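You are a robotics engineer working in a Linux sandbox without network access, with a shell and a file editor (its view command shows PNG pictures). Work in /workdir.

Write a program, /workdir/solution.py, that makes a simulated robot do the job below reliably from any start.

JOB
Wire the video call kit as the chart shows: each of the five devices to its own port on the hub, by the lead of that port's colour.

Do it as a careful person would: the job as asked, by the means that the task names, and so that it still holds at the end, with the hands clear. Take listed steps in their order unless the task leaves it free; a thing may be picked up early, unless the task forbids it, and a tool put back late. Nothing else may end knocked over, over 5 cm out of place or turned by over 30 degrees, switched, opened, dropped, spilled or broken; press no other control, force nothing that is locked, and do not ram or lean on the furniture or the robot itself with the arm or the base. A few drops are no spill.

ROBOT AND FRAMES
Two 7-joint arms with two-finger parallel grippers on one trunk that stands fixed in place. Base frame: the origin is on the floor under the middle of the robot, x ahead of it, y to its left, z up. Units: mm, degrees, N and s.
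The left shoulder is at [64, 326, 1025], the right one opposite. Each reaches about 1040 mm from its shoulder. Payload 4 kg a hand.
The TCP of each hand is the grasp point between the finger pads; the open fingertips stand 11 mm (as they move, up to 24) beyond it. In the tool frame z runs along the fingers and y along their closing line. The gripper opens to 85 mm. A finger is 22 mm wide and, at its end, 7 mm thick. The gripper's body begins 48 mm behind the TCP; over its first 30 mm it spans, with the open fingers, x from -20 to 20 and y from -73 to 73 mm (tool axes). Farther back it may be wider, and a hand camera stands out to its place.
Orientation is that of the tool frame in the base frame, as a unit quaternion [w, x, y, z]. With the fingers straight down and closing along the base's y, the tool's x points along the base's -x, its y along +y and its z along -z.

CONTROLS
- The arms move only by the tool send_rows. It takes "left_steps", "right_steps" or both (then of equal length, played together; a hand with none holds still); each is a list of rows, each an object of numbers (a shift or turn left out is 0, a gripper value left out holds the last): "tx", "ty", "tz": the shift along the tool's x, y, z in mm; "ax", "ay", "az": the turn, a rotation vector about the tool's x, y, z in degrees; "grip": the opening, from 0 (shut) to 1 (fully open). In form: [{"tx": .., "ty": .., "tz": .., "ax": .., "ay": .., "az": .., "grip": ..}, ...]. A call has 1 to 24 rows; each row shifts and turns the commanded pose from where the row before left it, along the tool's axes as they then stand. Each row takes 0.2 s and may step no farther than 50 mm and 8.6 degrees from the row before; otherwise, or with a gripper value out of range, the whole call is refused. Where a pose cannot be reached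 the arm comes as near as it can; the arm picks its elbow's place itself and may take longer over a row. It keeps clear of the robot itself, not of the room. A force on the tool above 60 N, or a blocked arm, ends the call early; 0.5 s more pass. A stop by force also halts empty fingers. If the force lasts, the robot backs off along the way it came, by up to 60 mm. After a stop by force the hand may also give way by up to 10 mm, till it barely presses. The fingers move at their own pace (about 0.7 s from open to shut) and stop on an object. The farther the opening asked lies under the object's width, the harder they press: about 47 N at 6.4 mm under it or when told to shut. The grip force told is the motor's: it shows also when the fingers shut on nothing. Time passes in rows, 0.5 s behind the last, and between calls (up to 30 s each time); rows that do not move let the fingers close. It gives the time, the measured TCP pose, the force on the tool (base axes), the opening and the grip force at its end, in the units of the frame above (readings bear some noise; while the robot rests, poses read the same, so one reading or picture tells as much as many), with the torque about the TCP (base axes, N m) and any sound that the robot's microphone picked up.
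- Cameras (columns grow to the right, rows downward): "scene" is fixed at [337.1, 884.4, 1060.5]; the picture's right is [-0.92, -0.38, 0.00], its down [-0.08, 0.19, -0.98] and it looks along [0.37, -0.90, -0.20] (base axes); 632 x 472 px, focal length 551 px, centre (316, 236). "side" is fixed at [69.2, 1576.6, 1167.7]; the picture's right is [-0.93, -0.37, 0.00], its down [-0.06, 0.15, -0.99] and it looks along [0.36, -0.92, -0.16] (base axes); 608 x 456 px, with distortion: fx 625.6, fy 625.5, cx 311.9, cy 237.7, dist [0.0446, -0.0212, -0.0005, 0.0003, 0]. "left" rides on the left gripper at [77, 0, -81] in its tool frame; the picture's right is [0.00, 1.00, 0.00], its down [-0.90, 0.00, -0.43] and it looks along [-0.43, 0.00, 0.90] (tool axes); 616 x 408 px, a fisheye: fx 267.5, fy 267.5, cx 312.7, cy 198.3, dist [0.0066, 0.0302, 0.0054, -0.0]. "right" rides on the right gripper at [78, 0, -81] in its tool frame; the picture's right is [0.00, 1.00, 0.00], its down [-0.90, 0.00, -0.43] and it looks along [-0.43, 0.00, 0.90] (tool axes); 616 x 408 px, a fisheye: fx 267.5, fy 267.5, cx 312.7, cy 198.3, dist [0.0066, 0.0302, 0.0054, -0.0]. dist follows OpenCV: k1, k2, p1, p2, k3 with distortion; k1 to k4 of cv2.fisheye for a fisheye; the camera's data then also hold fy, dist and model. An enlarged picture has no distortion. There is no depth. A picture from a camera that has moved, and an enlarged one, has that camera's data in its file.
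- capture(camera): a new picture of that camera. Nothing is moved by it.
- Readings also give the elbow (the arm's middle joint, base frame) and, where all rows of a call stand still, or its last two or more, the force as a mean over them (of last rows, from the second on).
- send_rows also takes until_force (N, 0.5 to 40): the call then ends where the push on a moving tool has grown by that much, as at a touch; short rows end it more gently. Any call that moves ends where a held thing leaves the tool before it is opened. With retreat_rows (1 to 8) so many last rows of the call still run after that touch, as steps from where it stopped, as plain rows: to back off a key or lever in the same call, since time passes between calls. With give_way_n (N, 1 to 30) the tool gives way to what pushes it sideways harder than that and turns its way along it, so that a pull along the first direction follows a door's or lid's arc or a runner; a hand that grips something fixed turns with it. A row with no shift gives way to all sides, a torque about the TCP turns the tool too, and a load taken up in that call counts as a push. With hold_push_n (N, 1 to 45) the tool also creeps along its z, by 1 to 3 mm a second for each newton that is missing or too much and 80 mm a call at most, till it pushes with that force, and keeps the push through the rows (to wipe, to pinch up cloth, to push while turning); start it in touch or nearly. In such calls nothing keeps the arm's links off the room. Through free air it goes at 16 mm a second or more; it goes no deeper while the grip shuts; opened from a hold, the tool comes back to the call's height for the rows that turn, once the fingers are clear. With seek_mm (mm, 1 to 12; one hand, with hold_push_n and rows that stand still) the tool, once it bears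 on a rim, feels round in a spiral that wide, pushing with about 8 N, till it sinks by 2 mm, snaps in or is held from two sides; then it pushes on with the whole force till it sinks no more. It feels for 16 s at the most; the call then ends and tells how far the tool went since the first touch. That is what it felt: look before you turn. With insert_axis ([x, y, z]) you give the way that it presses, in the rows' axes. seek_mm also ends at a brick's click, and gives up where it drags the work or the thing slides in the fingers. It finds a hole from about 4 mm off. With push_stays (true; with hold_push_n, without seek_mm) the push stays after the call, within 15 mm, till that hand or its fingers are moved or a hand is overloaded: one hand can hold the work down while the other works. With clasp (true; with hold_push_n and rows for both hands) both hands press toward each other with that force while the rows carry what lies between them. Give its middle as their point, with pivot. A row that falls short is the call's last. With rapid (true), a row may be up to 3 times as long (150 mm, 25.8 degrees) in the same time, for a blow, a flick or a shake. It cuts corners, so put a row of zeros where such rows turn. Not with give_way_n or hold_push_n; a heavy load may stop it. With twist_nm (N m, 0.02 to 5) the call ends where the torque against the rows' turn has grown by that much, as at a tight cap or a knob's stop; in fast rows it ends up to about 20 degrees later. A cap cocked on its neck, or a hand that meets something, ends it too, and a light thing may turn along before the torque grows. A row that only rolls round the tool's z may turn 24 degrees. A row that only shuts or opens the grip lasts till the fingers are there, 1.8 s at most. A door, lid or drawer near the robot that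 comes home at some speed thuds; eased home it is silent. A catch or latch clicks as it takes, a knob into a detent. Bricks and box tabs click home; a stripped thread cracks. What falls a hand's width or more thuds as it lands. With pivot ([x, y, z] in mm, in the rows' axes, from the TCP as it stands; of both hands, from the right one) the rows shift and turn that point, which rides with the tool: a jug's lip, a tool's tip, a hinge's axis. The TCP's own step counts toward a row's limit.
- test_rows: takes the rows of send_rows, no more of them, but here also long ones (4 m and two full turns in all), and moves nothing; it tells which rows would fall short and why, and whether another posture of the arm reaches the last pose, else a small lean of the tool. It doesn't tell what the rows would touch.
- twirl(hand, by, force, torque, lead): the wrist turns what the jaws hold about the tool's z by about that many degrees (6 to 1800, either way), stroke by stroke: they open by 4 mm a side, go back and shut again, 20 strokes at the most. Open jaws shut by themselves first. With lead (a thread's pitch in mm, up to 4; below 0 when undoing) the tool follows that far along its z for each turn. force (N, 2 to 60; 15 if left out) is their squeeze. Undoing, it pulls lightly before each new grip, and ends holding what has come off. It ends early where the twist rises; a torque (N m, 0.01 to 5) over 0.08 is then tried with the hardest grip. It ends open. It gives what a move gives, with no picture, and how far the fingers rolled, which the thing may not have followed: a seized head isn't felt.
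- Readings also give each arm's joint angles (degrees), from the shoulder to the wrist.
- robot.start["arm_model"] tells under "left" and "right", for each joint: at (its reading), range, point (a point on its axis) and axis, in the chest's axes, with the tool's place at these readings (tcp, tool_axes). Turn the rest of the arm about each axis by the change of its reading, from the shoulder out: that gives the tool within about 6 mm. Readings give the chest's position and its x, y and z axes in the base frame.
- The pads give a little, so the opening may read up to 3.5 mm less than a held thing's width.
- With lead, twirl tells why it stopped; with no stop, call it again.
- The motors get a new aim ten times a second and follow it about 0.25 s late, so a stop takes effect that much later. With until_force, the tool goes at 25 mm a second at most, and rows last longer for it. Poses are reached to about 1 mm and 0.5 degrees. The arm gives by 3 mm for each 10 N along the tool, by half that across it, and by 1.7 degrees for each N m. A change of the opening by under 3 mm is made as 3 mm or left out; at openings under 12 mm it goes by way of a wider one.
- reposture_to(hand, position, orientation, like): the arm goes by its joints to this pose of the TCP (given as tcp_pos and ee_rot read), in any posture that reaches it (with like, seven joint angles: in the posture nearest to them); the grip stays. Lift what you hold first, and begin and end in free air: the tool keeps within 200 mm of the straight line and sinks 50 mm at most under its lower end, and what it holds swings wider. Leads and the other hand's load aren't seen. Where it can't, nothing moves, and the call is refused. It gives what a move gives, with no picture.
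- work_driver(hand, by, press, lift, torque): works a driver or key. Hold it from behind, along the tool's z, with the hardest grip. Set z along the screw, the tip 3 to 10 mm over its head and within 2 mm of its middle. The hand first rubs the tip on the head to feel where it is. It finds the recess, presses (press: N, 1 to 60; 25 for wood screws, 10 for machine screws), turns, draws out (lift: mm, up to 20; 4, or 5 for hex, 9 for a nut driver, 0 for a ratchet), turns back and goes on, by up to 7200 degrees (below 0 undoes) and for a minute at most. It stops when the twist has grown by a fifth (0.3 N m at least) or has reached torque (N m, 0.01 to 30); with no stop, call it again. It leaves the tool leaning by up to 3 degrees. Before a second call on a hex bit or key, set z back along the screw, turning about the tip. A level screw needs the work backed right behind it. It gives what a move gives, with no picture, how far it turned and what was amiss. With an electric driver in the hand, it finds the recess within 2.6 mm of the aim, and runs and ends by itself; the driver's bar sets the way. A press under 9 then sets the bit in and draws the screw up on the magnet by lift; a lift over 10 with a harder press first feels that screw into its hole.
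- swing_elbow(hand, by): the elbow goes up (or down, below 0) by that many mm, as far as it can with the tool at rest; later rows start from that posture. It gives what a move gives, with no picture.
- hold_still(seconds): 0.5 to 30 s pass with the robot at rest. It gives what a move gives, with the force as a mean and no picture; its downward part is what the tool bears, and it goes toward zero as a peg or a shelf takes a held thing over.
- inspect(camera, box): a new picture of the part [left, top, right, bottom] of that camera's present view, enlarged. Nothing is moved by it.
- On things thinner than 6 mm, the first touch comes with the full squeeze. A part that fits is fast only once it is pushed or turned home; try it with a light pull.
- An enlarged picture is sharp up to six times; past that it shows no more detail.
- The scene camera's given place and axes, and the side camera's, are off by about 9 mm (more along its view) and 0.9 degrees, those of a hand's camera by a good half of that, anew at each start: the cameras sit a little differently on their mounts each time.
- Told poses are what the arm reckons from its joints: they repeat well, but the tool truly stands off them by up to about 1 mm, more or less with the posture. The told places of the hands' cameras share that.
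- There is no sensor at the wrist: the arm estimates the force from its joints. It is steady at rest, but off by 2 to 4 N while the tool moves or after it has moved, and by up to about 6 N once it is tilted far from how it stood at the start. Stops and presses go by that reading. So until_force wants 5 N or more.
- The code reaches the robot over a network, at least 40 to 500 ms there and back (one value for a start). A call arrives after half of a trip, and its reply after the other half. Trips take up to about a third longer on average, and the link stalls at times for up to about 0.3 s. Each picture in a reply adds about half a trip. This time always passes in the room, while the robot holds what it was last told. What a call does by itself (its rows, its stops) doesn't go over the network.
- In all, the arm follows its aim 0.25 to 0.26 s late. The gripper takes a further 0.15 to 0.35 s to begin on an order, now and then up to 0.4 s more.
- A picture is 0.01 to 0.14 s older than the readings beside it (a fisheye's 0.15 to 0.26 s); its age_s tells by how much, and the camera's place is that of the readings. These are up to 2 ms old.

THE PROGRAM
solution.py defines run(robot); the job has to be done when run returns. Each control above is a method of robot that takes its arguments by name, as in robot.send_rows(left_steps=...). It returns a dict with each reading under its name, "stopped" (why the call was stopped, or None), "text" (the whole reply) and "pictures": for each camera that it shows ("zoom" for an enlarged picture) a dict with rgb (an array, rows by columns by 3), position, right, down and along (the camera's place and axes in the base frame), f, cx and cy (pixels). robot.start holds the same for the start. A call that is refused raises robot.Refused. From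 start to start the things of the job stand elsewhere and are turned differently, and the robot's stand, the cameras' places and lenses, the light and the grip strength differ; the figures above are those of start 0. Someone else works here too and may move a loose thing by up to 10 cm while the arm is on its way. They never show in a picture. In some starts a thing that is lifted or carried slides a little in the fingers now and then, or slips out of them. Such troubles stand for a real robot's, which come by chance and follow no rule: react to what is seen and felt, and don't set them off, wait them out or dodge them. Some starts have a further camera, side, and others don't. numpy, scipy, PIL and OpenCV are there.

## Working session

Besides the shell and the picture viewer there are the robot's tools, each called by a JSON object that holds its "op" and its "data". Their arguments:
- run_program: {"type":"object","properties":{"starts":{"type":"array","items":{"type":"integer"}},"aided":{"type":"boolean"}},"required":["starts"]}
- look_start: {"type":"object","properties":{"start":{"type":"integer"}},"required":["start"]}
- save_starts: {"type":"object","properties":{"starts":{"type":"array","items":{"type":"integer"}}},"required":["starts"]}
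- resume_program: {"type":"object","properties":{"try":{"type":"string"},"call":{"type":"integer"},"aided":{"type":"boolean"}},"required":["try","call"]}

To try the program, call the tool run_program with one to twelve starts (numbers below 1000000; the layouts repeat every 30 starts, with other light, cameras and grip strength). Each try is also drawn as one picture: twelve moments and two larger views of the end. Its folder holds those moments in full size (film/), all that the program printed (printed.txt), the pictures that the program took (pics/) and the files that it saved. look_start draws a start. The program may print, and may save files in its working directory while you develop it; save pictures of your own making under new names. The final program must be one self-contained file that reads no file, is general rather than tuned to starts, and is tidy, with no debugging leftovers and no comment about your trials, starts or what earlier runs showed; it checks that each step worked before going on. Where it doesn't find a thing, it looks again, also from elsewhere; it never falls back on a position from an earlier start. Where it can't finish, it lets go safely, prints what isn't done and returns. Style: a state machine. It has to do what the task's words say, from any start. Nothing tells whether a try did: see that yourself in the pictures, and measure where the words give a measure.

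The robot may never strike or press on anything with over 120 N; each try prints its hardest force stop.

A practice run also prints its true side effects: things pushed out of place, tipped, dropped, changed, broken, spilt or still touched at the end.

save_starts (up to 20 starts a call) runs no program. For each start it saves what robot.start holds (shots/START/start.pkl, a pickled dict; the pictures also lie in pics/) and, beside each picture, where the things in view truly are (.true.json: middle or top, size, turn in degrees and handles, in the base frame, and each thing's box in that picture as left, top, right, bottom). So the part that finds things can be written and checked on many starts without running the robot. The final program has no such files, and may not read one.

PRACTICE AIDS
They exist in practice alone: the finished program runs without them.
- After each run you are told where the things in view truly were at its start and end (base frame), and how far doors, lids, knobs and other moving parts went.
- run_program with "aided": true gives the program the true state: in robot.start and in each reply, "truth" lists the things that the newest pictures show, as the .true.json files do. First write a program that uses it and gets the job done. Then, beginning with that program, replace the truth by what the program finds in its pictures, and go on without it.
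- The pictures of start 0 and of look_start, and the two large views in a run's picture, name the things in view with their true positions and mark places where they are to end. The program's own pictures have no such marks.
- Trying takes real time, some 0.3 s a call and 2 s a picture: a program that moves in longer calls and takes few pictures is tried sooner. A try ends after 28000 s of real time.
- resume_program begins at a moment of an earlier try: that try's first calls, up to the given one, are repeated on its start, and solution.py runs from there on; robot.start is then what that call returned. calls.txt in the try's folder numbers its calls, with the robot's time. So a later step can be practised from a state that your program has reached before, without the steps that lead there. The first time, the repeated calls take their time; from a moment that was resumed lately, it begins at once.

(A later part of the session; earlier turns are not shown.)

```bash
cd /workdir; cat src/p5_job.py
```

```text
# ---------------------------------------------------------------- the job

class State(Enum):
    FIND_KIT = auto()
    CALIBRATE = auto()
    SURVEY = auto()
    CHOOSE = auto()
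    LOOK = auto()
    GRASP = auto()
    UNPLUG = auto()
    CARRY = auto()
    AIM = auto()
    ENTER = auto()
    PRESS = auto()
    BACK_OFF = auto()
    SEAT = auto()
    RELEASE = auto()
    SLIPPED = auto()
    SET_DOWN = auto()
    LET_GO = auto()
    FINISH = auto()
    DONE = auto()


TRAVEL_HEIGHT = 1040.0
MOST_MOVES, MOST_FAULTS = 60, 6
GIVE = 0.4       # by which the hand yields, unseen by its readings, at a light touch
SEARCH = [(0, 0, 0), (0, 0, 0), (0, 2.5, 4), (0, -2.5, -4), (2, 0, -6), (-2, 0, 6)]   # left, up, roll


class Job:
    """Each state is a method that does one step, checks it, and returns the next state."""

    def __init__(self, robot):
        self.arms = [Arm(robot, name, robot.start) for name in ("left", "right")]
        self.sightings, self.kit, self.bare = [], None, {}
        self.scene, self.plan = None, None
        self.barred, self.tried = [], []    # what can't be taken in this scene; what was ever tried
        self.target, self.held, self.hole = None, None, None
        self.moves, self.tries, self.searches, self.faults, self.failures = 0, 0, 0, 0, Counter()

    def run(self, state=State.FIND_KIT):
        while state is not State.DONE:
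            log("==", state.name); tag(state.name)  #DEV
            try:
                state = getattr(self, state.name.lower())()
            except Exception as error:
                import traceback; log("FAULT", traceback.format_exc())  #DEV
                print(f"The step {state.name} broke off: {error!r}")
                state = self.after_fault(state)

    def after_fault(self, state):
        """Put down what is held and look again; after several faults, stop."""
        self.faults += 1
        if state is State.FINISH:
            return State.DONE
        if self.held and state is not State.LET_GO:
            return State.LET_GO
        return State.SURVEY if self.kit and self.faults < MOST_FAULTS else State.FINISH

    # ---- getting about

    def rise(self, arm):
        """Get clear of the table and the kit, as a move by the joints may sag.

        A cord that is felt to hang on a finger slides off once it is slack and the hand wide open.
        """
        if arm.aim[0][2] < TRAVEL_HEIGHT - 60:
            start, (clear, axes) = arm.aim[0], drawn_back(*arm.aim)
            top = np.array([min(clear[0], 600), clear[1], TRAVEL_HEIGHT])
            for aside, force in ((0, 12), (0, 12), (40, 16), (-40, 16), (0, 40)):
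                stops = (clear + aside * axes[:, 1], axes), (top + aside * axes[:, 1], axes)
                if arm.move(*stops, step=14, until_force=force) or not arm.readings["stopped"]:
                    break
                log("SNAG", arm.pose[0], arm.force)  #DEV
                arm.shift(30 * unit(start - arm.aim[0]), step=14)
                arm.grip(FULL_OPENING)
        for _ in range(3):
            if arm.aim[0][2] < TRAVEL_HEIGHT - 60:
                arm.swing_up(TRAVEL_HEIGHT)

    def park(self, arm):
        position = np.array([450.0, 480 * arm.side, TRAVEL_HEIGHT])
        if np.linalg.norm(arm.aim[0] - position) > 20:
            self.rise(arm)
            arm.jump(position, tool_axes(0, 15), arm.side < 0) or arm.jump(position, tool_axes(0, 15))

    def take_turn(self, arm):
        """Only one arm is over the table at a time."""
        self.park(next(other for other in self.arms if other is not arm))

    def look_at(self, arm, points):
        """A picture of these points, with its colours told apart."""
        view = arm.look(points)
        return view and paint(view, self.bare[arm])

    # ---- the kit

    def sight(self, arm, target, half, axes, distance, pitch=0.0):
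        self.take_turn(arm)
        if arm.jump(arm.facing(target, axes, distance, pitch), axes, arm.side < 0):
            told = arm.zoom(target + grid([0], [-half, 0, half], [-45, 45]))
            self.sightings += find_frames(arm, told, target) if told else []

    def find_kit(self):
        """Look along the table for the ten ports, and again from elsewhere while one is missing."""
        self.park(self.arms[1])
        passes = [(700, 30, 0), (700, 45, 120), (780, 15, 0), (620, 30, 120), (780, 45, 60)]
        for x, tilt, offset in passes:
            for y in np.arange(640, -600, -220) - offset:
                target = self.kit.spot(0, y, PORT_HEIGHT) if self.kit else np.array([x, y, 780.0])
                self.sight(self.arms[int(y < 60)], target, 150, tool_axes(0, tilt), 350)
            if len(self.sightings) > 3:
                self.kit = Kit(self.arms, self.sightings)
                if self.kit.complete:
                    return State.CALIBRATE
        self.kit = None
        return State.FINISH

    def calibrate(self):
        """See the hub from many sides, and the fingers, to learn how each camera sits."""
        ys = np.array([port.place[1] for port in self.kit.ports])
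        pads = []
        for arm in self.arms[::-1]:
            hub = self.kit.spot(0, np.median(ys) + 20 * arm.side, PORT_HEIGHT)
            for yaw, tilt, lean, distance, pitch in ((0, 30, 0, 520, 0), (0, 10, -30, 280, 0),
                                                     (-40, 30, 0, 280, 0), (40, 30, 0, 280, 0),
                                                     (0, 15, 20, 280, 0), (0, 20, 0, 210, 15)):
                axes = tool_axes(yaw, tilt, lean * arm.side)
                self.sight(arm, hub, min(115, 0.35 * distance), axes, distance, pitch)
            self.rise(arm)
            arm.grip(FULL_OPENING)
            if arm.jump(self.kit.spot(150, hub[1] + 300 * arm.side, 260), tool_axes(), arm.side < 0):
                position, axes = arm.pose
                pads.append((arm, arm.pose, arm.opening,
                             arm.zoom(position + grid([11], [-58, 58], [-40, 35]) @ axes.T)))
            arm.grip(40)
        Kit(self.arms, self.sightings)
        self.kit = Kit(self.arms, self.sightings, [mark for pad in pads for mark in find_pads(*pad)])
        dump("kit", dict(ports=[(p.colour, p.place) for p in self.kit.ports], axes=self.kit.axes))  #DEV
        return State.SURVEY if self.kit.complete else State.FINISH

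    # ---- choosing

    def survey(self):
        """Picture the table from above and find the loose plugs."""
        kit, views = self.kit, []
        first, last = kit.ports[0].place[1], kit.ports[-1].place[1]
        stops = list(enumerate(np.linspace(first + 15, last + 60, 4)))
        if np.linalg.norm(self.arms[0].aim[0][:2] - [450, 480]) > 20:
            stops.reverse()
        for number, y in stops:
            arm, axes = self.arms[int(y < 0)], tool_axes(0, 5)
            self.take_turn(arm)
            self.rise(arm)
            eye = kit.spot(195 - 70 * ((number + self.searches) % 2), y + 25 * (self.searches % 3), 360)
            position = eye - arm.camera(np.zeros(3), axes).position
            if not any(arm.jump(position - nearer * X, axes, flipped)
                       for flipped, nearer in product((arm.side < 0, arm.side > 0), (0, 35, 70))):
                continue
            for side in (-1, 1):
                view = arm.look(np.array([kit.spot(gap, y + side * way)
                                          for gap, way in product((-15, 125, 265), (-15, 290))]))
                bare = table_colour(view, kit.spot(0, y) + grid(np.arange(-210, -15, 7), np.arange(-300, 300, 7), [0]))
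                if bare is not None:
                    self.bare[arm] = bare
                if arm in self.bare:
                    views.append(paint(view, self.bare[arm]))
        low, high = kit.spot(260, first - 200)[:2], kit.spot(0, last + 260)[:2]
        self.check_seats(views)
        plugs = []
        for colour in COLOURS:
            seated = [port.plug for port in kit.pair(colour) if port.plug]
            if len(seated) < 2:
                found = find_plugs(views, colour, low, high, kit.table, seated)
                plugs += [plug for plug in found if kit.gap(plug.position) > 0][:2 - len(seated)]
        for plug in plugs: log("plug", plug.colour, plug.shape.kind, plug.position, "yaw %.0f pitch %.0f score %.2f" % (plug.yaw, plug.pitch, plug.score))  #DEV
        dump("scene", dict(plugs=[(tuple(p.shape), p.position, p.axes, p.score) for p in plugs], wired=[p.wired for p in kit.ports]))  #DEV
        self.scene, self.barred = Scene(kit, views, plugs), []
        return State.CHOOSE

    def check_seats(self, views):
        """A port stays wired while its plug is seen home, unless one was heard to come loose."""
        wired = [port for port in self.kit.ports if port.wired]
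        for port in self.kit.ports:
            seeing = [view for view in views if view.sees(self.kit.seat(port).position, 15)]
            if seeing:
                port.plug = plug_in(self.kit, port, seeing)
                port.wired &= port.plug is not None and self.kit.gap(port.plug.position) < BODY / 2 + 4
        if any([arm.heard("pop") for arm in self.arms]) and all(port.wired for port in wired):
            for port in self.kit.pair(self.plan.plug.colour):
                port.wired = False
        log("GAPS", [p.plug and round(BODY / 2 - float(self.kit.gap(p.plug.position)), 1) for p in self.kit.ports])  #DEV
        for port in self.kit.ports: (port in wired) != port.wired and log("UNWIRED", port.colour, port.place[1], port.plug and port.plug.position)  #DEV

    def choose(self):
        if self.moves >= MOST_MOVES:
            return State.FINISH
        if max(arm.readings["time"] for arm in self.arms) > 4500: return State.FINISH  #DEV
        planner = Planner(self.scene, list(self.bare), self.barred, self.tried)
        wired = all(port.wired for port in self.kit.ports)
        options = planner.pressings() if wired else planner.plans(self.failures)
        for p in options[:4]: log("plan", p.kind, p.arm.name[0], p.plug.colour, p.plug.shape.kind, p.plug.position[:2].round(), "->", p.port and round(p.port.place[1]), route_args(p.route), "grip %.1f" % p.grip.cost, "cost %.1f" % p.cost)  #DEV
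        if not options:
            self.searches += 1
            return State.FINISH if wired or self.searches >= 3 else State.SURVEY
        self.plan, self.target = options[0], options[0].plug
        self.moves += 1
        return State.LOOK

    def give_up(self):
        """Count this move as failed, so that the planner turns to others in time."""
        self.failures[self.plan.plug.colour, self.plan.kind] += 1
        self.tried.append(self.target)
        self.held = None
        return State.SURVEY

    # ---- taking a plug

    def look(self):
        """Look closely at the chosen plug from two places, and plan the grip anew."""
        _, _, arm, flipped, plug, grip, route, source, _ = self.plan
        self.take_turn(arm)
        self.rise(arm)
        start, *stops = way_in(arm, self.kit, grip, flipped)
        if not arm.jump(*start, flipped):
            log("barred", "no way in")  #DEV
            self.barred.append(plug)
            return State.CHOOSE
        if source:
            return State.GRASP if arm.move(stops[-1], opening=grip.opening) else self.give_up()
        views = [arm.move(pose, opening=grip.opening)
                 and self.look_at(arm, plug.position + grid([-55, 55], [-55, 55], [0])) for pose in stops]
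        seen = self.close_look(plug, views) if all(views) else None
        if seen is None:
            return self.give_up()
        if seen.shape != plug.shape:
            self.scene.plugs[self.scene.plugs.index(plug)] = seen
            return State.CHOOSE
        way = first_reachable(arm, self.kit, Scene(self.kit, views, self.scene.plugs).grips(seen), route, [flipped])
        if way is None or way[0].cost > BLOCKED + 15 * self.failures[plug.colour, "pull"] + 30 * self.searches:
            log("barred", way and way[0].cost)  #DEV
            self.barred.append(plug)
            return State.CHOOSE
        self.plan = self.plan._replace(plug=seen, grip=way[0])
        log("grip", way[0].opening, way[0].held.position, "tilt %.0f lean %.0f" % tuple(np.degrees(np.arcsin(way[0].held.axes[2, :2]))), "cost %.1f" % way[0].cost)  #DEV
        return State.GRASP

    def close_look(self, plug, views):
        """The plug or piece of cord as these close pictures show it; None if it isn't there."""
        if plug.shape.kind == "cord":
            seen = cord_over(views, plug.colour, plug.position)
            log('cord', seen and seen.position)  #DEV
            return seen and seen.nudged(np.array([0, 0, 0, 0, 0, 180 * (seen.axes[:, 0] @ plug.axes[:, 0] < 0)]))
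        fits = [Plug(shape, plug.position, plug.axes).fit(views, (10, 10, 6, 10, 10, 20))
                for shape in lying(plug.colour)]
        seen = max(fits, key=likelihood)
        log("close", seen.shape.kind, seen.position, "yaw %.1f pitch %.1f roll %.1f" % (seen.yaw, seen.pitch, np.degrees(np.arcsin(seen.axes[2, 1]))), [np.round(f.scores, 2).tolist() for f in fits])  #DEV
        if seen.score < 0.5:
            return None
        if seen.shape.kind == "on side" and abs(seen.roll) > 52:
            return Plug(SHAPES[plug.colour], seen.position, seen.axes @ turn(-90 * np.sign(seen.roll) * X))
        level = self.kit.table + seen.shape.height / 2
        if abs(seen.position[2] - level) < 2.2 and abs(seen.pitch) < 5:
            flat = Plug(seen.shape, np.array([*seen.position[:2], level]), turn(seen.yaw * Z))
            flat = flat.fit(views, (3, 3, 0.05, 0.2, 0.1, 5), (2, 1.5))
            return flat if flat.score > seen.score - 0.15 else seen
        return seen

    def grasp(self):
        """Feel down to the table, shut the fingers, and check the grip."""
        arm, plug, grip = self.plan.arm, self.plan.plug, self.plan.grip
        down = grip.axes[:, 2]
        arm.move((grip.position - 70 * down, grip.axes), opening=grip.opening)
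        arm.move((grip.position - 22 * down, grip.axes), step=15)
        on_table = lowest_tip(grip.position, grip.axes, grip.opening) < self.kit.table + 0.5
        touched = not arm.move((grip.position + 7 * on_table * down, grip.axes), step=2.5, until_force=6)
        short = (grip.position - arm.pose[0]) @ down
        log("touch", touched, "short %.1f" % short)  #DEV
        if short < 6:
            felt = lowest_tip(*arm.pose, grip.opening) - self.kit.table
            if touched and abs(felt) < 2.2 and abs(plug.pitch) < 0.5:
                plug = Plug(plug.shape, plug.position + felt * Z, plug.axes)
            arm.shift((sag(grip.axes, grip.opening, plug.shape.width) - touched) * down)
            width = arm.grip(0)
            self.held = squared(plug.held(*arm.pose))
            if self.check_grip(width):
                self.tries = 0
                if self.plan.kind == "press":
                    return State.SEAT
                return State.UNPLUG if self.plan.source else State.CARRY
            arm.grip(grip.opening)
        arm.shift(-60 * down, step=15)
        return self.give_up()

    def check_grip(self, width):
        """The width tells whether the thing is held, and which way up; a picture tells just where."""
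        held = self.held
        log("width", width)  #DEV
        if held.shape.kind == "cord":
            return self.holding() and width < CORD + 1.5
        shape = min(lying(held.colour), key=lambda shape: abs(width - shape.width))
        if not -1.5 < width - shape.width < 1.8:
            return False
        self.held = Plug(shape, held.position + (shape.height - held.shape.height) / 2 * held.axes[:, 2], held.axes)
        if not self.plan.source:
            self.held = self.see_held((5, 3, 0.2, 4, 0.3, 3))[0] or self.held
        return True

    def see_held(self, spread):
        """The plug as seen between the fingers (None if it isn't there), and the picture."""
        arm = self.plan.arm
        position, axes = arm.pose
        expected = self.held.carried(position, axes)
        view = self.look_at(arm, expected.at(grid([-32, 36 + standoff(self.held)], [-20, 20], [-8, 8])))
        view.blind = [view.silhouette(position + grid([-11, 11], side * (arm.opening / 2 + np.array([-0.5, 7])),
                                                      [-14, TIP]) @ axes.T) for side in (-1, 1)]
        seen = expected.fit([view], spread, (3, 2, 1.5, 1.5))
        def show(name, p): log(name, p.colour, np.round(np.r_[(p.position - expected.position) @ expected.axes, turn_between(expected.axes, p.axes)], 1).tolist(), "tip", ((p.tip - expected.tip) @ expected.axes).round(1), "score %.2f" % p.score, "w", arm.opening)  #DEV
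        show("held", seen)  #DEV
        for slide in (0, 9, -9):
            if seen.score < 0.9:
                slid = expected.nudged(slide * np.eye(6)[0]).fit([view], (6, 3, 4, 6, 15, 4))
                seen = slid if slid.score > seen.score + 0.1 + 0.1 * (slide != 0) else seen
        show("wide", seen)  #DEV
        dump("held", dict(shape=tuple(seen.shape), position=expected.position, axes=expected.axes))  #DEV
        return seen.held(position, axes) if seen.score > 0.33 else None, view

    def holding(self):
        return self.plan.arm.opening > max(self.held.shape.width - 4, 0.15)

    def unplug(self):
        """Draw the held plug straight out of its port."""
        arm, port = self.plan.arm, self.plan.source
        arm.shift(-(self.held.shape.nose + 32) * self.kit.inward, step=3)
        port.wired &= not arm.heard("pop")
        if not (arm.arrived(8) and self.holding()):
            return State.RELEASE
        self.plan = self.plan._replace(grip=self.plan.grip._replace(position=arm.aim[0]))
        return State.CARRY

    def carry(self):
        """Follow the route up to its last stretch, feeling for a cord that catches."""
        plan, arm = self.plan, self.plan.arm
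        askew = plan.kind == "wire" and abs(arm.opening - self.held.shape.width) > 1.05
        if askew or self.held.shape != plan.plug.shape:
            return State.SET_DOWN
        arrived = arm.haul(plan.route(plan.grip._replace(held=self.held))[:-1], 16)
        if not self.holding():
            return State.SLIPPED
        if not arrived:
            log("STOPPED", arm.readings["stopped"])  #DEV
            return State.SET_DOWN
        return State.AIM if plan.port else State.LET_GO

    # ---- plugging in

    def nose_at(self, point, rotation=(0, 0, 0)):
        """The tool's pose with the held plug's tip at this point, turned about it from straight."""
        position, axes = before(self.kit, point, self.held, 0)
        swing = turn(self.kit.axes @ rotation)
        return point + swing @ (position - point), swing @ axes

    def tip(self):
        return self.held.carried(*self.plan.arm.pose).tip

    def depth(self):
        return -self.kit.gap(self.tip())

    def snapped(self):
        self.plan.port.wired = self.plan.arm.heard("snap")
        return self.plan.port.wired

    def aim(self):
        """Find the plug and the hole in one picture; a touch beside the hole tells the tip's distance."""
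        arm, port, inward = self.plan.arm, self.plan.port, self.kit.inward
        arm.move(self.nose_at(port.place - standoff(self.held) * inward), step=10)
        pose = arm.pose
        seen, view = self.see_held((3, 3, 1, 4, 0.3, 3))
        if seen is None:
            return State.SET_DOWN
        hole = find_hole(view, port)
        self.held, self.hole = seen, port.place if hole is None else hole
        beside = self.hole + 7 * self.kit.axes[:, 1]
        arm.move(self.nose_at(beside - 12 * inward), step=10)
        arm.move(self.nose_at(beside + 24 * inward), step=1.5, until_force=7)
        short = self.depth() - GIVE
        arm.shift(-8 * inward, step=4)
        seen = self.held.carried(*pose)
        ray = seen.tip - view.position
        moved = Plug(seen.shape, seen.position - short * ray / (ray @ inward), seen.axes)
        gauged = moved.fit([view], (0.1, 1, 10, 3, 20, 2), (3, 2, 1.5, 1.5), (BODY / 2 + seen.shape.nose) * X)
        log("gauge", port.colour, "short %.1f" % short, "hole", None if hole is None else np.round(hole - port.place, 2).tolist(), "tip", (gauged.tip - seen.tip).round(1), "turn", turn_between(seen.axes, gauged.axes).round(1), "score %.2f" % gauged.score)  #DEV
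        dump("gauged", dict(shape=tuple(seen.shape), position=gauged.position, axes=gauged.axes))  #DEV
        if abs(short) > 10:
            self.tries += 3
            return State.BACK_OFF
        self.held = gauged.held(*pose)
        return State.ENTER if pushable(self.held) else State.SET_DOWN

    def enter(self):
        """Bring the nose to the hole till it touches lightly."""
        arm, inward = self.plan.arm, self.kit.inward
        left, up, roll = SEARCH[self.tries]
        self.held = self.held.nudged(np.array([0, 0, 0, roll, 0, 0]))
        arm.settle(self.nose_at(self.hole + self.kit.axes @ [-4, left, up]), step=5)
        arm.heard("snap")
        arm.shift((self.held.shape.nose + 12) * inward, step=1.5, until_force=8)
        log("ENTER", self.held.colour, self.tries, "depth %.1f" % self.depth(), "off", np.round(self.tip() - self.hole, 1)[1:], arm.force)  #DEV
        return State.PRESS if self.depth() > -2 else State.BACK_OFF

    def press(self):
        """Push harder and harder till the plug snaps home, rocking it and keeping it straight."""
        arm, inward = self.plan.arm, self.kit.inward
        point, straighten, idle = self.tip(), np.zeros(3), arm.force @ inward + 2.5
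        for number in range(14):
            if self.snapped():
                return State.SEAT
            push, depth = idle - arm.force @ inward, self.depth()
            bearable = 15 if depth < 2 else 30 if depth < 5 else min(37 + 6 * self.tries, 48)
            astray = np.linalg.norm(np.cross(self.tip() - self.hole, inward)) > 6
            if (number > 1 and push > bearable) or depth > self.held.shape.nose + 8 or astray or not self.holding():
                break
            point = point + (5 if push < 30 else 2.5) * inward
            rocking = [np.array([5, 0, 0]), np.array([0, 4, 0]), np.array([4, 0, 3])][number % 3] * (number > 0)
            arm.move(*(self.nose_at(point, straighten + share * rocking) for share in (1, 1, -1, -1, 0, 0)), step=8)
            askew = self.kit.axes.T @ arm.pose[1] @ turn_between(arm.pose[1], self.nose_at(point)[1])
            straighten = np.clip(straighten + askew, -6, 6)
            log("PRESS", self.held.colour, number, "depth %.1f" % self.depth(), "off", np.round(self.tip() - self.hole, 1)[1:], "askew", askew, arm.force, arm.sounds)  #DEV
        return State.BACK_OFF

    def back_off(self):
        """Ease the push, at which a plug may still snap home; else draw it out and try again.

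        One that sticks or has left the pads is let go, to be taken anew with a straight grip.
        """
        arm = self.plan.arm
        arm.move(self.nose_at(self.tip() - 2 * self.kit.inward), step=4)
        if self.snapped():
            return State.SEAT
        out = self.holding() and arm.shift(-(max(self.depth(), 0) + 8) * self.kit.inward, step=4, until_force=32)
        if not (out and self.holding()):
            return State.RELEASE
        if arm.heard("pop"):
            arm.shift(-15 * self.kit.inward, step=4)
        self.tries += 1
        return State.AIM if self.tries < len(SEARCH) else State.SET_DOWN

    def bear_on(self, distance):
        """Aim so far past the hand toward the port; the arm's give makes that a push of 2 to 3 N a mm."""
        arm, inward = self.plan.arm, self.kit.inward
        arm.shift((distance + (arm.pose[0] - arm.aim[0]) @ inward) * inward, step=4)

    def seat(self):
        """A plug catches a little short of the face; push it the rest of the way."""
        depth = self.depth()  #DEV
        self.bear_on(13)
        log("FLUSH", "depth %.1f %.1f" % (depth, self.depth()), self.plan.arm.force, self.plan.arm.sounds)  #DEV
        return State.RELEASE

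    def release(self):
        """Ease the push without pulling, let go, draw back, and see that the plug sits in the port."""
        arm, port = self.plan.arm, self.plan.port or self.plan.source
        self.bear_on(2)
        arm.grip(self.held.shape.width + 9)
        arm.shift(-60 * arm.aim[1][:, 2], step=12)
        seat = self.kit.seat(port)
        view = self.look_at(arm, seat.at(grid([-35, 25], [-25, 25], [-12, 12])))
        port.plug = plug_in(self.kit, port, [view])
        port.wired &= port.plug is not None
        log("SEAT", port.colour, port.plug and (np.round(port.plug.position - seat.position, 2).tolist(), "score %.2f" % port.plug.score))  #DEV
        if not port.wired or self.plan.source:
            return self.give_up()
        self.held, self.searches = None, 0
        for kind in ("wire", "move", "pull"):
            del self.failures[port.colour, kind]
        return State.SURVEY

    # ---- putting down

    def slipped(self):
        """The plug has left the pads. If they have caught its cord instead, that is set down."""
        log("LOST", self.plan.arm.opening)  #DEV
        self.held = Plug(cord_shape(self.held.colour), self.held.position, self.held.axes)
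        if self.holding():
            return State.SET_DOWN
        self.plan.arm.grip(40)
        return self.give_up()

    def set_down(self):
        """Take the held plug to a clear spot instead of where it was to go."""
        plan, arm = self.plan, self.plan.arm
        if not self.holding():
            return State.SLIPPED
        position, axes = arm.aim
        height = position[2] - self.kit.table
        here = Grip(position + 60 * (height > 100) * axes[:, 2], axes, 0, self.held, 0)
        now = Plug(self.held.shape, self.held.carried(position, axes).position, plan.plug.axes)
        free = [port for port in self.kit.pair(now.colour) if not port.plug or port is plan.source]
        planner = Planner(self.scene, [arm], tried=self.tried)
        spots = planner.better_spots(free, now.position, 200)
        routes = planner.layings(now, self.held, spots, self.failures[now.colour, "move"])
        if len(free) == 2 and height > self.kit.cord(now.colour) - 50:    # the whole lead hangs from the hand
            routes = planner.shiftings(now, self.held, free) + routes
        for _, route in routes:
            if arm.can_follow([arm.aim, *route(here)], arm.flipped):
                log("lay", route_args(route))  #DEV
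                arm.haul(route(here)[:-1], 14)
                break
        return State.LET_GO

    def let_go(self):
        """Feel down till the table bears the plug, open, and draw back.

        A leaning hand is set upright over the spot, so that its lower finger carries nothing off.
        """
        arm, axes = self.plan.arm, self.plan.arm.aim[1]
        x, y, z = self.held.carried(*arm.pose).position
        arm.shift((self.kit.table - 4 - z) * Z, step=3, until_force=6)
        arm.shift(Z)
        arm.grip(self.held.shape.width + 10)
        arm.shift(-60 * axes[:, 2], step=12)
        lean = heading([-axes[2, 2], axes[2, 1]])
        if abs(lean) > TOPPLE / 2:
            arm.move((np.array([x, y, self.kit.table + 95]), axes @ turn(lean * X)), opening=40)
        return self.give_up()

    def finish(self):
        for arm in self.arms:
            self.park(arm)
        if self.kit is None:
            print("Not done: the ten ports were not found, so nothing is wired.")
        for colour in COLOURS if self.kit else ():
            missing = sum(not port.wired for port in self.kit.pair(colour))
            if missing:
                print(f"Not done: {missing} of the {colour} lead's plugs are not in their ports.")
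        return State.DONE


def run(robot):
    Job(robot).run()
```

```bash
cd /workdir; python3 build.py; python3 lint.py solution.py | grep -v "unused def\|left 5"; cat src/p4_plan.py
```

```text
solution.py 1936 lines
unused local find_pads c 463
left 243 log("refused", self.name, position, refusal)  #DEV
left 246 log_arm("jump", self)  #DEV
left 266 log_arm("rows %d %s" % (len(rows), options or ""), self)  #DEV
long 267 128
left 267 if stopped == "out of reach": log("SHORT", [l for l in self.readings["text"].splitlines() if "out of reach" in l])  #DEV
left 334 log_arm("swing %.0f %s" % (then - now, wanted.round().astype(int).tolist()), self)  #DEV
left 355 keep(self, reply)  #DEV
long 463 154
left 463 for c, e, s in zip(corners, edges, slopes): log("pad", arm.name[0], "%.2f %.2f" % (abs(e[1]) - PAD_CORNER[1] - opening / 2, peak(s, both, 0.8)))  #DEV
long 534 168
left 600 shade = np.log(view.sample(view.rgb, points[None])[0].astype(np.float32) + 10)
left 748 plug.scores = [plug.match(view) for view in views]  #DEV
left 909 log("purchase %.2f" % np.mean((np.abs(side[:, 0]) < 11) & (side[:, 2] < TIP)))  #DEV
left 1415 log("==", state.name); tag(state.name)  #DEV
left 1419 import traceback; log("FAULT", traceback.format_exc())  #DEV
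left 1446 log("SNAG", arm.pose[0], arm.force)  #DEV
left 1511 dump("kit", dict(ports=[(p.colour, p.place) for p in self.kit.ports], axes=self.kit.axes))  #DEV
long 1548 160
left 1548 for plug in plugs: log("plug", plug.colour, plug.shape.kind, plug.position, "yaw %.0f pitch %.0f score %.2f" % (plug.yaw, plug.pitch, plug.score))  #DEV
long 1549 139
left 1549 dump("scene", dict(plugs=[(tuple(p.shape), p.position, p.axes, p.score) for p in plugs], wired=[p.wired for p in kit.ports]))  #DEV
long 1564 121
left 1564 log("GAPS", [p.plug and round(BODY / 2 - float(self.kit.gap(p.plug.position)), 1) for p in self.kit.ports])  #DEV
long 1565 152
left 1565 for port in self.kit.ports: (port in wired) != port.wired and log("UNWIRED", port.colour, port.place[1], port.plug and port.plug.position)  #DEV
left 1570 if max(arm.readings["time"] for arm in self.arms) > 4500: return State.FINISH  #DEV
long 1574 244
left 1574 for p in options[:4]: log("plan", p.kind, p.arm.name[0], p.plug.colour, p.plug.shape.kind, p.plug.position[:2].round(), "->", p.port and round(p.port.place[1]), route_args(p.route), "grip %.1f" % p.grip.cost, "cost %.1f" % p.cost)  #DEV
left 1598 log("barred", "no way in")  #DEV
left 1613 log("barred", way and way[0].cost)  #DEV
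long 1617 169
left 1617 log("grip", way[0].opening, way[0].held.position, "tilt %.0f lean %.0f" % tuple(np.degrees(np.arcsin(way[0].held.axes[2, :2]))), "cost %.1f" % way[0].cost)  #DEV
left 1624 log('cord', seen and seen.position)  #DEV
long 1629 204
left 1629 log("close", seen.shape.kind, seen.position, "yaw %.1f pitch %.1f roll %.1f" % (seen.yaw, seen.pitch, np.degrees(np.arcsin(seen.axes[2, 1]))), [np.round(f.scores, 2).tolist() for f in fits])  #DEV
left 1650 log("touch", touched, "short %.1f" % short)  #DEV
left 1670 log("width", width)  #DEV
long 1690 268
left 1690 def show(name, p): log(name, p.colour, np.round(np.r_[(p.position - expected.position) @ expected.axes, turn_between(expected.axes, p.axes)], 1).tolist(), "tip", ((p.tip - expected.tip) @ expected.axes).round(1), "score %.2f" % p.score, "w", arm.opening)  #DEV
left 1691 show("held", seen)  #DEV
left 1696 show("wide", seen)  #DEV
left 1697 dump("held", dict(shape=tuple(seen.shape), position=expected.position, axes=expected.axes))  #DEV
left 1723 log("STOPPED", arm.readings["stopped"])  #DEV
long 1764 261
left 1764 log("gauge", port.colour, "short %.1f" % short, "hole", None if hole is None else np.round(hole - port.place, 2).tolist(), "tip", (gauged.tip - seen.tip).round(1), "turn", turn_between(seen.axes, gauged.axes).round(1), "score %.2f" % gauged.score)  #DEV
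left 1765 dump("gauged", dict(shape=tuple(seen.shape), position=gauged.position, axes=gauged.axes))  #DEV
long 1780 144
left 1780 log("ENTER", self.held.colour, self.tries, "depth %.1f" % self.depth(), "off", np.round(self.tip() - self.hole, 1)[1:], arm.force)  #DEV
long 1800 172
left 1800 log("PRESS", self.held.colour, number, "depth %.1f" % self.depth(), "off", np.round(self.tip() - self.hole, 1)[1:], "askew", askew, arm.force, arm.sounds)  #DEV
left 1827 depth = self.depth()  #DEV
left 1829 log("FLUSH", "depth %.1f %.1f" % (depth, self.depth()), self.plan.arm.force, self.plan.arm.sounds)  #DEV
long 1842 144
left 1842 log("SEAT", port.colour, port.plug and (np.round(port.plug.position - seat.position, 2).tolist(), "score %.2f" % port.plug.score))  #DEV
left 1854 log("LOST", self.plan.arm.opening)  #DEV
left 1878 log("lay", route_args(route))  #DEV
left 1916 def log(*a):
left 1917 with open('log.txt', 'a') as f: print('%5.0f' % (_time.time() - _T0), *a, file=f)
long 1921 320
left 1921 log('  .', tag, arm.name[0], p, 'err', p - arm.aim[0], '%.1f' % np.linalg.norm(turn_between(R, arm.aim[1])), 'F', arm.force, 'w', arm.opening, 't', arm.readings['time'], 'J', arm.joints.round().astype(int), arm.readings['stopped'] or '', [l for l in arm.readings['text'].splitlines() if l.startswith('heard')] or '')
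long 1924 155
left 1924 d = dict(hand=arm.name, pic=pic, tag=_TAG[0], truth=reply.get('truth'), pose=arm.pose, error=arm.mount_error.copy(), opening=arm.opening, n=len(_DATA))
left 1925 log('  pic', len(_DATA), _TAG[0], arm.name[0])
left 1927 dump('pic', d)
left 1928 def dump(kind, d):
left 1929 with open('data.pkl', 'ab') as f: _pickle.dump((kind, d), f)
long 1935 121


# ---------------------------------------------------------------- grips and clear spots

Grip = namedtuple("Grip", "position axes opening held cost")
BLOCKED = 30.0      # the cost from which on a grip is likely to catch another cord
ARCH = 195.0        # how far from the faces a wired cord bows out


def in_gripper(points, opening, margin):
    """Which of these points of the tool frame lie within the outline of the hand and its camera."""
    x, y, z = points.T
    depths = [-200, -100, -80, -64, -40, -17, 11, TIP]
    half = opening / 2
    thick = np.interp(z, depths, [45, 45, 38, 20, 20, 19, 14, 11])
    wide = np.interp(z, depths, [45, 50, 62, 62 + half / 3, half + 42, half + 30, half + 14, half + 7.5])
    hand = (np.abs(x) < thick + margin) & (np.abs(y) < wide + margin) & (z < TIP)
    return hand | ((x > 0) & (x < 102 + margin) & (np.abs(y) < 25 + margin) & (z < -56 + margin))


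def lowest_tip(position, axes, opening):
    return (position + grid([-11, 11], [-1, 1], [TIP]) * [1, opening / 2 + 7.5, 1] @ axes.T)[:, 2].min()


def sag(axes, opening, width):
    """By how much a leaning hand has to sink for its lower fingertip to stay down as it shuts."""
    return abs(axes[2, 1]) * (opening - width) / 2


def bite(held):
    """How far the fingertips reach past a held plug's shoulders, on the side where they do so least."""
    shape = held.shape
    shoulder = np.array([0, shape.width / 2, shape.height / 2 - 2]) * (shape.kind != "round")
    edges = [held.at(np.outer(np.arange(-13, 14), X) + shoulder * [1, side, 1]) for side in (-1, 1)]
    return min(np.where(np.abs(edge[:, 0]) < 11, TIP - edge[:, 2], 0).max() for edge in edges)


def pushable(held):
    """Whether the pads bear on enough of a held plug's side, and would not meet the face before it."""
    side = held.at(grid(np.arange(-13, 14), [0], np.linspace(-0.35, 0.35, 8) * held.shape.height))
    fingertips = (grid([-11, 11], [0], [TIP]) - held.position) @ held.axes[:, 0]
    log("purchase %.2f" % np.mean((np.abs(side[:, 0]) < 11) & (side[:, 2] < TIP)))  #DEV
    return np.mean((np.abs(side[:, 0]) < 11) & (side[:, 2] < TIP)) > 0.1 and fingertips.max() < BODY / 2


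def squared(held):
    """The held plug as the closing pads leave it: midway between them and in line with them."""
    nose = unit(held.axes[:, 0] * [1, 0, 1])
    swing = Rotation.from_rotvec(np.cross(held.axes[:, 0], nose)).as_matrix()
    return Plug(held.shape, held.position * [1, 0, 1], swing @ held.axes)


class Scene:
    """The kit and the loose plugs, with the pictures that show the cords."""

    def __init__(self, kit, views, plugs):
        self.kit, self.views, self.plugs = kit, views, plugs

    def fronts(self, place):
        """Points on the kit's fronts, and on the plugs in them, near this place."""
        kit = self.kit
        ys = np.arange(kit.ports[0].place[1] - 75, kit.ports[-1].place[1] + 60, 8)
        feet = np.array([kit.spot(0, y) for y in ys if abs(y - place[1]) < 220]).reshape(-1, 3)
        points = [feet + height * Z for height in np.arange(6, KIT_HEIGHT, 6)] + [feet - 7 * kit.inward]
        return np.concatenate(points + [self.body(port.plug) for port in kit.ports
                                        if port.plug and np.linalg.norm(port.plug.position - place) > 10])

    @staticmethod
    def body(plug):
        size = [1, plug.shape.width, plug.shape.height]
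        return plug.at(grid(np.arange(-20, 21, 5), [-0.5, 0.5], [-0.3, 0.5]) * size)

    def cords(self, plug):
        """Points on other leads near this plug: those that lie on the table, and raised ones."""
        views = [view for view in self.views if view.sees(plug.position)]
        colours = [colour for colour in COLOURS if colour != plug.colour]
        nose = plug.at(grid([BODY / 2 - 1, BODY / 2 + plug.shape.nose + 2], [-8, 8], [-6, 6]))

        def on_leads(points):
            found = covered(views, points, [colour for colour in colours if colour != "white"])
            pale = np.flatnonzero(covered(views, points, ["white"])) if "white" in colours else []
            if len(pale):    # bare metal looks much like the white lead
                found[pale] |= ~np.any([v.within(v.silhouette(nose), points[pale]) for v in views], 0)
            return found

        level = self.kit.table + CORD / 2
        around = grid(np.arange(-30, 21, 2), np.arange(-40, 41, 2), [0]) @ turn(plug.yaw * Z).T
        low = around + [*plug.position[:2], level]
        high = np.concatenate([low + height * Z for height in range(6, 50, 6)])
        high = high[on_leads(high)]
        if len(high):
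            eye = views[0].position
            high = high[~on_leads(eye + (high - eye) * ((level - eye[2]) / (high[:, 2:] - eye[2])))]
        return low[on_leads(low)], high

    def grips(self, plug):
        """The ways to take a plug or cord by its sides without striking anything, the best first."""
        shape = plug.shape
        solids = np.concatenate([self.fronts(plug.position)] + [
            self.body(other) for other in self.plugs if np.linalg.norm(other.position - plug.position) > 10])
        solids = solids[np.linalg.norm(solids - plug.position, axis=1) < 190]
        low, high = self.cords(plug)
        floor = max(self.kit.table, plug.position[2] - shape.height / 2 - (6 if shape.kind == "cord" else 3))
        low = low[low[:, 2] > floor - 8]
        grips = []
        for cost, axes, back, opening in stances(plug, any(plug is port.plug for port in self.kit.ports)):
            position = plug.at(-back * X) - TIP * axes[:, 2]
            position += axes[:, 2] * (floor - lowest_tip(position, axes, opening)) / axes[2, 2]
            held = plug.held(position + sag(axes, opening, shape.width) * axes[:, 2], axes)
            shallow = max(5 - bite(held), 0) * (shape.kind != "cord")
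            if shallow > 3.5 or in_gripper((solids - position) @ axes, opening, 2.5).any():
                continue
            cost += 2 * shallow ** 2
            x, y, _ = np.abs((low - position) @ axes).T
            pinched = (x < 13) & (y < opening / 2 - 1) & (y > shape.width / 2 + 1)
            trodden = (x < 13) & (y < opening / 2 + 9)
            cost += 2 * pinched.sum() + (2 if shape.kind == "cord" else 0.15) * trodden.sum()
            raised = (high - position) @ axes
            raised = np.abs(raised[in_gripper(raised, opening, 1)])
            cost += 0.1 * len(raised) + 2 * (raised[:, 1] < opening / 2).sum()
            grips.append(Grip(position, axes, opening, squared(held), cost))
        return sorted(grips, key=lambda grip: grip.cost)

    def clutter(self, spot, colour):
        """The share of the table round this spot that isn't seen bare, this lead apart."""
        points = spot + grid(np.arange(-40, 41, 4), np.arange(-52, 53, 4), [0])
        seen = np.array([view.sees(points, 2) for view in self.views])
        bare = np.array([sum(view.sample(view.maps[name], points[None])[0] for name in ("table", colour))
                         for view in self.views]) > 0.5
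        near = np.exp(-0.5 * (np.linalg.norm(points - spot, axis=1) / 30) ** 2)
        return 1 - float(np.average((bare & seen).sum(0) / np.maximum(seen.sum(0), 1), weights=near))

    def pinches(self, colour):
        """Pieces of this lead's cord that lie by themselves on the table."""
        kit = self.kit
        ys = np.arange(kit.ports[0].place[1] - 150, kit.ports[-1].place[1] + 200, 3)
        points = kit.spot(0, 0, CORD / 2) + grid(np.arange(-215, -10, 3), ys, [0]) @ kit.axes.T
        tried, pieces = [], []
        for point in points[covered(self.views, points, [colour])]:
            if all(np.linalg.norm(point - other) > 18 for other in tried):
                tried.append(point)
                pieces.append(cord_at(self.views, colour, point))
        return [piece for piece in pieces if piece]

    def cover(self, colour, plug):
        """How likely this lead, once wired, lies in the way of a grip on that plug."""
        first, second = (port.place[1] for port in self.kit.pair(colour))
        arch = np.array([self.kit.spot(ARCH * (1 - abs(2 * share - 1)) ** 0.45, first + share * (second - first))
                         for share in np.linspace(0, 1, 81)])
        return np.exp(-0.5 * (np.linalg.norm(arch - plug.position, axis=1).min() / 45) ** 2)


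def stances(plug, in_port):
    """How the hand may stand to a plug or cord: cost, axes, how far back on it, and opening.

    A loose plug swings into line with the pads as they shut; one in a port can't.
    """
    if plug.shape.kind == "cord":
        for yaw, lean in product((0, 180), (0, 7, -7)):
            yield abs(lean) / 2, tool_axes(plug.yaw + yaw, 0, lean), 0, 16
        return
    square = plug.shape.kind != "round"
    roll = np.clip(plug.roll, -30, 30) * square
    for tilt, lean, back, (spare, twist) in product((15, 8, 25, 33), (0, 7, -7, 14, -14), (2, 6, 10),
                                                    ((12, 0), (5, 0), (12, 15), (12, -15))):
        if in_port and (twist or (square and abs(lean) > 10)):
            continue
        cost = ((tilt - 13) ** 2 / 35 + (back - 2) ** 2 / 12 + 3 * (spare < 12) + abs(twist) / 3
                + ((lean + roll - plug.roll) ** 2 / 12 if square else lean ** 2 / 49))
        yield cost, tool_axes(plug.yaw + twist, tilt + plug.pitch, lean + roll), back, plug.shape.width + spare


# ---------------------------------------------------------------- routes
# A route is a list of tool poses from a grip on. The way to the last one is felt, and ends in touch.

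def placing(held, position, axes):
    """The tool's pose that puts the held thing at this pose."""
< truncated lines 247-318 >
...position - 4 * Z, axes)]


def first_reachable(arm, kit, grips, route, wrists=None):
    """The first of these grips that the arm can get to and carry through, with the wrist's way; or None."""
    tried = set()
    for grip in grips:
        if grip.axes.tobytes() not in tried:
            tried.add(grip.axes.tobytes())
            poses = [(grip.position, grip.axes), *route(grip)]
            poses.append(drawn_back(*poses[-1], 70))
            for flipped in wrists or (arm.side < 0, arm.side > 0):
                if arm.can_follow(poses, flipped) and way_in(arm, kit, grip, flipped):
                    return grip, flipped
    return None


# ---------------------------------------------------------------- choosing the next move

Plan = namedtuple("Plan", "cost kind arm flipped plug grip route source port")
TOPPLE = 52.0       # the roll from which a plug on its narrow side falls on its broad side


def count_near(plug, others):
    return sum(other.colour == plug.colour and np.linalg.norm(other.position - plug.position) < 12
               for other in others)


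def cheapest(entries, count=None):
    return sorted(entries, key=lambda entry: entry[0])[:count]


class Planner:
    """Lists the moves that are possible: wiring a plug, or making one fit to be wired."""

    def __init__(self, scene, arms, barred=(), tried=()):
        self.scene, self.kit, self.arms, self.barred, self.tried = scene, scene.kit, arms, barred, tried
        self.grips = {plug: self.grips_on(plug) for plug in scene.plugs}
        self.usable = [plug for plug, grips in self.grips.items() if grips and grips[0].cost < BLOCKED]

    def grips_on(self, plug):
        return [] if count_near(plug, self.barred) else self.scene.grips(plug)

    def plans(self, failures):
        found, hindrances = [], self.hindrances()
        for colour in COLOURS:
            free = [port for port in self.kit.pair(colour) if not port.wired]
            lead = [plug for plug in self.scene.plugs if plug.colour == colour]
            plans = [plan for port in free for plan in self.wirings(lead, port)]
            free = [port for port in free if not port.plug]
            if free and (failures[colour, "wire"] > 1 or not any(plan.grip.cost < BLOCKED / 2 for plan in plans)):
                plans += self.remedies(lead, free, failures[colour, "move"])
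            urgency = hindrances[colour] - 25 * (len(lead) == 1) if len(free) == 2 else -30
            for plan in plans:
                setbacks = failures[colour, plan.kind] + count_near(plan.plug, self.tried)
                held_back = 100 * failures[plan.plug.colour, "clear"]
                found.append(plan._replace(cost=plan.cost + urgency + 8 * setbacks + held_back))
        return sorted(found, key=lambda plan: plan.cost)

    def hindrances(self):
        """For each lead not yet begun, how much harder the rest of the job gets if it comes first."""
        waiting = [colour for colour in COLOURS if not any(port.plug for port in self.kit.pair(colour))]
        plugs = [plug for plug in self.scene.plugs if plug.colour in waiting]
        ease = {plug: max([0.3] + [1 - grip.cost / (2 * BLOCKED) for grip in self.grips[plug][:1]]) for plug in plugs}
        spared = {(colour, plug): 1 - self.scene.cover(colour, plug) for colour, plug in product(waiting, plugs)}

        def merit(order):
            return sum(max([0] + [ease[plug] * np.prod([spared[earlier, plug] for earlier in order[:number]])
                                  for plug in plugs if plug.colour == colour])
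                       for number, colour in enumerate(order))

        merits = {colour: max(merit(order) for order in permutations(waiting) if order[0] == colour)
                  for colour in waiting}
        return Counter({colour: 60 * (max(merits.values()) - value) for colour, value in merits.items()})

    def best(self, kind, plug, grips, routes, source=None, port=None):
        """For each arm, the plan by the first of these routes (cost, route) that it can follow."""
        for arm in self.arms:
            if not any(arm.spare_reach(grip.position, grip.axes) > 12 for grip in grips):
                continue
            for cost, route in routes:
                way = first_reachable(arm, self.kit, grips, route)
                if way:
                    grip, flipped = way
                    strain = 6 * ramp(arm.spare_reach(*route(grip)[-1]), 150, 30)
                    yield Plan(cost + grip.cost + strain, kind, arm, flipped, plug, grip, route, source, port)
                    break

    def serves(self, spot, port):
        """Whether one arm reaches both this spot and the port."""
        return any(arm.spare_reach(port.place, tool_axes(0, 25)) > 40
                   and arm.spare_reach(spot + TIP * Z, tool_axes()) > 70 for arm in self.arms)

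    def spots(self, colour, ys, goal):
        """Spots for a plug on the free table with their costs, the best first; those tried before cost more."""
        tried = [plug.position for plug in self.tried if plug.colour == colour and plug.shape.kind != "cord"]
        entries = []
        for gap, y in product((85, 105, 125, 145), ys):
            spot = self.kit.spot(gap, y)
            stale = sum(np.exp(-(np.linalg.norm(spot - place) / 70) ** 2) for place in tried)
            entries.append((abs(y - goal) / 40 + abs(gap - 120) / 20 + 100 * self.scene.clutter(spot, colour)
                            + 5 * stale, spot))
        return cheapest(entries)

    # ---- wiring

    def wirings(self, lead, port):
        direct = partial(to_port, self.kit, port)
        if port.plug:
            yield from self.best("replug", port.plug, self.grips_on(port.plug), [(-30, direct)], port, port)
            return
        anchored = self.kit.mate(port).plug is not None
        relays = [] if anchored else self.relays(port)
        for plug in lead:
            if plug.shape.kind != "on side":
                routes = [(0, direct)] if anchored else [
                    (self.grips[other][0].cost, direct) for other in lead if self.can_stay(other, plug, port)]
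                yield from self.best("wire", plug, self.grips[plug], routes + relays, port=port)

    def pressings(self):
        """Plans that push wired plugs home again, where their cords have drawn them out a little."""
        plans = []
        for port in self.kit.ports:
            if self.kit.gap(port.plug.position) - BODY / 2 > 1.5 + count_near(port.plug, self.tried):
                grips = [grip for grip in self.grips_on(port.plug) if grip.cost < BLOCKED]
                plans += self.best("press", port.plug, grips, [(0, partial(to_port, self.kit, port))], port, port)
        return sorted(plans, key=lambda plan: plan.cost)

    def can_stay(self, other, plug, port):
        """Whether the other plug can lie where it is meanwhile, and the cord ends without a loop."""
        kit, mate = self.kit, self.kit.mate(port)
        on_left = (plug.position - other.position) @ plug.axes[:, 1] > 0
        return (other is not plug and other in self.usable and on_left == (port.place[1] > mate.place[1])
                and np.linalg.norm(other.position - port.place) < kit.cord(port.colour) - 90
                and np.linalg.norm((other.position - port.place + 50 * kit.inward)[:2]) > 60
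                and any(first_reachable(arm, kit, self.grips[other], partial(to_port, kit, mate))
                        for arm in self.arms))

    def relays(self, port):
        """Routes to this port that first lay the lead's other plug on a clear spot, with their costs."""
        mate, cord, routes = self.kit.mate(port), self.kit.cord(port.colour), []
        ys = port.place[1] - np.sign(port.place[1] - mate.place[1]) * np.arange(60, cord - 100, 25)
        spots = [(cost, spot) for cost, spot in self.spots(port.colour, ys, mate.place[1]) if self.serves(spot, mate)]
        for arm in self.arms:
            routes += [(cost + 10, partial(relayed, self.kit, spot, partial(to_port, self.kit, port)))
                       for cost, spot in spots if arm.spare_reach(spot + (cord + 110) * Z, tool_axes(0, 70)) > 20][:10]
        return cheapest(routes)

    # ---- making a lead fit to be wired

    def remedies(self, lead, free, attempt):
        """Plans that lay a plug of this lead anew, or that take another lead off it."""
        for plug in lead:
            if plug in self.usable:
                grips = self.grips[plug][:30]
                routes = self.layings(plug, grips[0].held, self.better_spots(free, plug.position, 200), attempt)
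                if len(free) == 2 or plug.shape.kind == "on side":
                    routes = [(cost + 15, route) for cost, route in routes]
                if len(free) == 2:
                    routes = self.shiftings(plug, grips[0].held, free) + routes
                yield from self.best("move", plug, grips, [(cost + 25, route) for cost, route in routes])
        yield from self.pulls(lead, free)
        if len(free) == 1:
            mate = self.kit.mate(free[0])
            bother = 25 if any(plug.shape.kind == "on side" for plug in lead) else 45
            routes = [(cost + bother, route) for cost, route in self.relays(mate)]
            yield from self.best("replug", mate.plug, self.grips_on(mate.plug), routes, mate, mate)
        if not any(plug in self.usable for plug in lead):
            yield from self.clearings(lead, free[0].colour)

    def better_spots(self, free, place, span):
        """Clear spots within a span of this place for a loose plug, toward its ports and within its cord."""
        kit, colour = self.kit, free[0].colour
        arm = max(self.arms, key=lambda arm: arm.spare_reach(place, tool_axes()))
        ys = np.arange(kit.ports[0].place[1] - 100, kit.ports[-1].place[1] + 70, 25)
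        goal, anchor = np.mean([port.place[1] for port in free]), kit.mate(free[0]).place
        return cheapest([(cost + 15 * (not any(self.serves(spot, port) for port in free)), spot)
                         for cost, spot in self.spots(colour, ys[np.abs(ys - place[1]) < span], goal)
                         if arm.spare_reach(spot + TIP * Z, tool_axes()) > 40
                         and (len(free) == 2 or np.linalg.norm(spot - anchor) < kit.cord(colour) - 80)], 8)

    def has_room(self, held, spot, yaw, roll):
        position, axes = placing(held, spot + 8 * Z, turn(yaw * Z) @ turn(roll * X))
        return not in_gripper((self.scene.fronts(spot) - position) @ axes, 35, 10).any()

    def layings(self, plug, held, spots, attempt=0):
        """Routes that lay this plug on one of these spots, broad side down, with their costs.

        A plug that is turned out of line with its cord springs back instead of toppling.
        """
        rolls = [0] if held.shape.kind != "on side" else [TOPPLE, -TOPPLE] if attempt % 2 else [-TOPPLE, TOPPLE]
        return cheapest([(cost + abs(wrap(yaw - plug.yaw)) / (4 if roll else 15) + 10 * (roll != rolls[0]),
                          partial(to_spot, spot, yaw, roll))
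                         for (cost, spot), yaw, roll in product(spots, range(-90, 91, 30), rolls)
                         if self.has_room(held, spot, yaw, roll)], 20)

    def shiftings(self, plug, held, free):
        """Routes that lift a loose lead by this plug and lay it out straight, with their costs."""
        kit, routes, on_side = self.kit, [], held.shape.kind == "on side"
        for (cost, spot), way in product(self.better_spots(free, plug.position, 400), (1, -1)):
            landing = kit.spot(110, spot[1] - way * (kit.cord(plug.colour) - 130))
            cost += (100 if on_side else 30) * self.scene.clutter(landing, plug.colour)
            for yaw in (90, 60):
                stance = spot, way * yaw, -way * TOPPLE * on_side
                if kit.ports[0].place[1] - 30 < landing[1] < kit.ports[-1].place[1] + 50 \
                        and self.has_room(held, *stance):
                    routes.append((cost + 2 * (yaw < 90), partial(relayed, kit, landing, partial(to_spot, *stance))))
        return cheapest(routes, 16)

    def pulls(self, lead, free):
        """Ways to draw a plug that can't be taken, or wasn't found, into the open by its cord."""
        kit, colour = self.kit, free[0].colour
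        anchor = kit.mate(free[0]).place if len(free) == 1 else None
        bother = 40 if any(plug in self.usable and plug.shape.kind != "on side" for plug in lead) else 25
        pieces = []
        for piece in self.scene.pinches(colour):
            if lead:
                way = min((plug.position - piece.position for plug in lead), key=np.linalg.norm)
            elif anchor is None:
                way = 100 * piece.axes[:, 0]
            else:    # the rest of the cord leads on, away from the wired plug
                way, bother = (piece.position - anchor) * [1, 1, 0], 65
                way = unit(way) * max(kit.cord(colour) - 40 - np.linalg.norm(way), 60)
            if np.linalg.norm(way) > 40 and not count_near(piece, [*self.barred, *self.tried]):
                pieces.append((np.linalg.norm(way), piece, np.sign(way @ piece.axes[:, 0])))
        count = 0
        for length, piece, sense in cheapest(pieces):
            piece = piece.nudged(np.array([0, 0, 0, 0, 0, 180 * (sense < 0)]))
            grips = [grip for grip in self.scene.grips(piece) if grip.cost < BLOCKED / 2]
            if not grips:
                continue
            routes = []
            for cost, spot in self.better_spots(free, piece.position, 200):
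                side = piece.axes[1, 0] if anchor is None else spot[1] - anchor[1]
                ahead = np.sign(side) * kit.axes[:, 1]
                overhang = np.clip(kit.gap(spot) + min(length, 110) - 190, 0, None)    # should the plug swing out
                routes.append((cost + bother + length / 15 + overhang / 8, partial(by_cord, spot, ahead, length)))
            yield from self.best("pull", piece, grips, cheapest(routes))
            count += 1
            if count == 3:
                return

    def clearings(self, lead, colour):
        """Ways to unplug another lead that lies over a plug of this one, and to lay it aside."""
        for port, plug in product(self.kit.ports, lead):
            here, there = port.place[1], self.kit.mate(port).place[1]
            cover = self.scene.cover(port.colour, plug)
            nearer = abs(plug.position[1] - here) < abs(plug.position[1] - there)
            if port.colour != colour and port.wired and self.kit.mate(port).wired and nearer and cover > 0.4:
                grips, way = self.grips_on(port.plug), np.sign(there - here)
                spots = self.spots(port.colour, there + way * np.arange(-100, 151, 25), there)
                routes = self.layings(port.plug, grips[0].held, spots[::2][:12]) if grips else []
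                yield from self.best("clear", port.plug, grips,
                                     [(cost + 110 - 30 * cover, route) for cost, route in routes], port)
```

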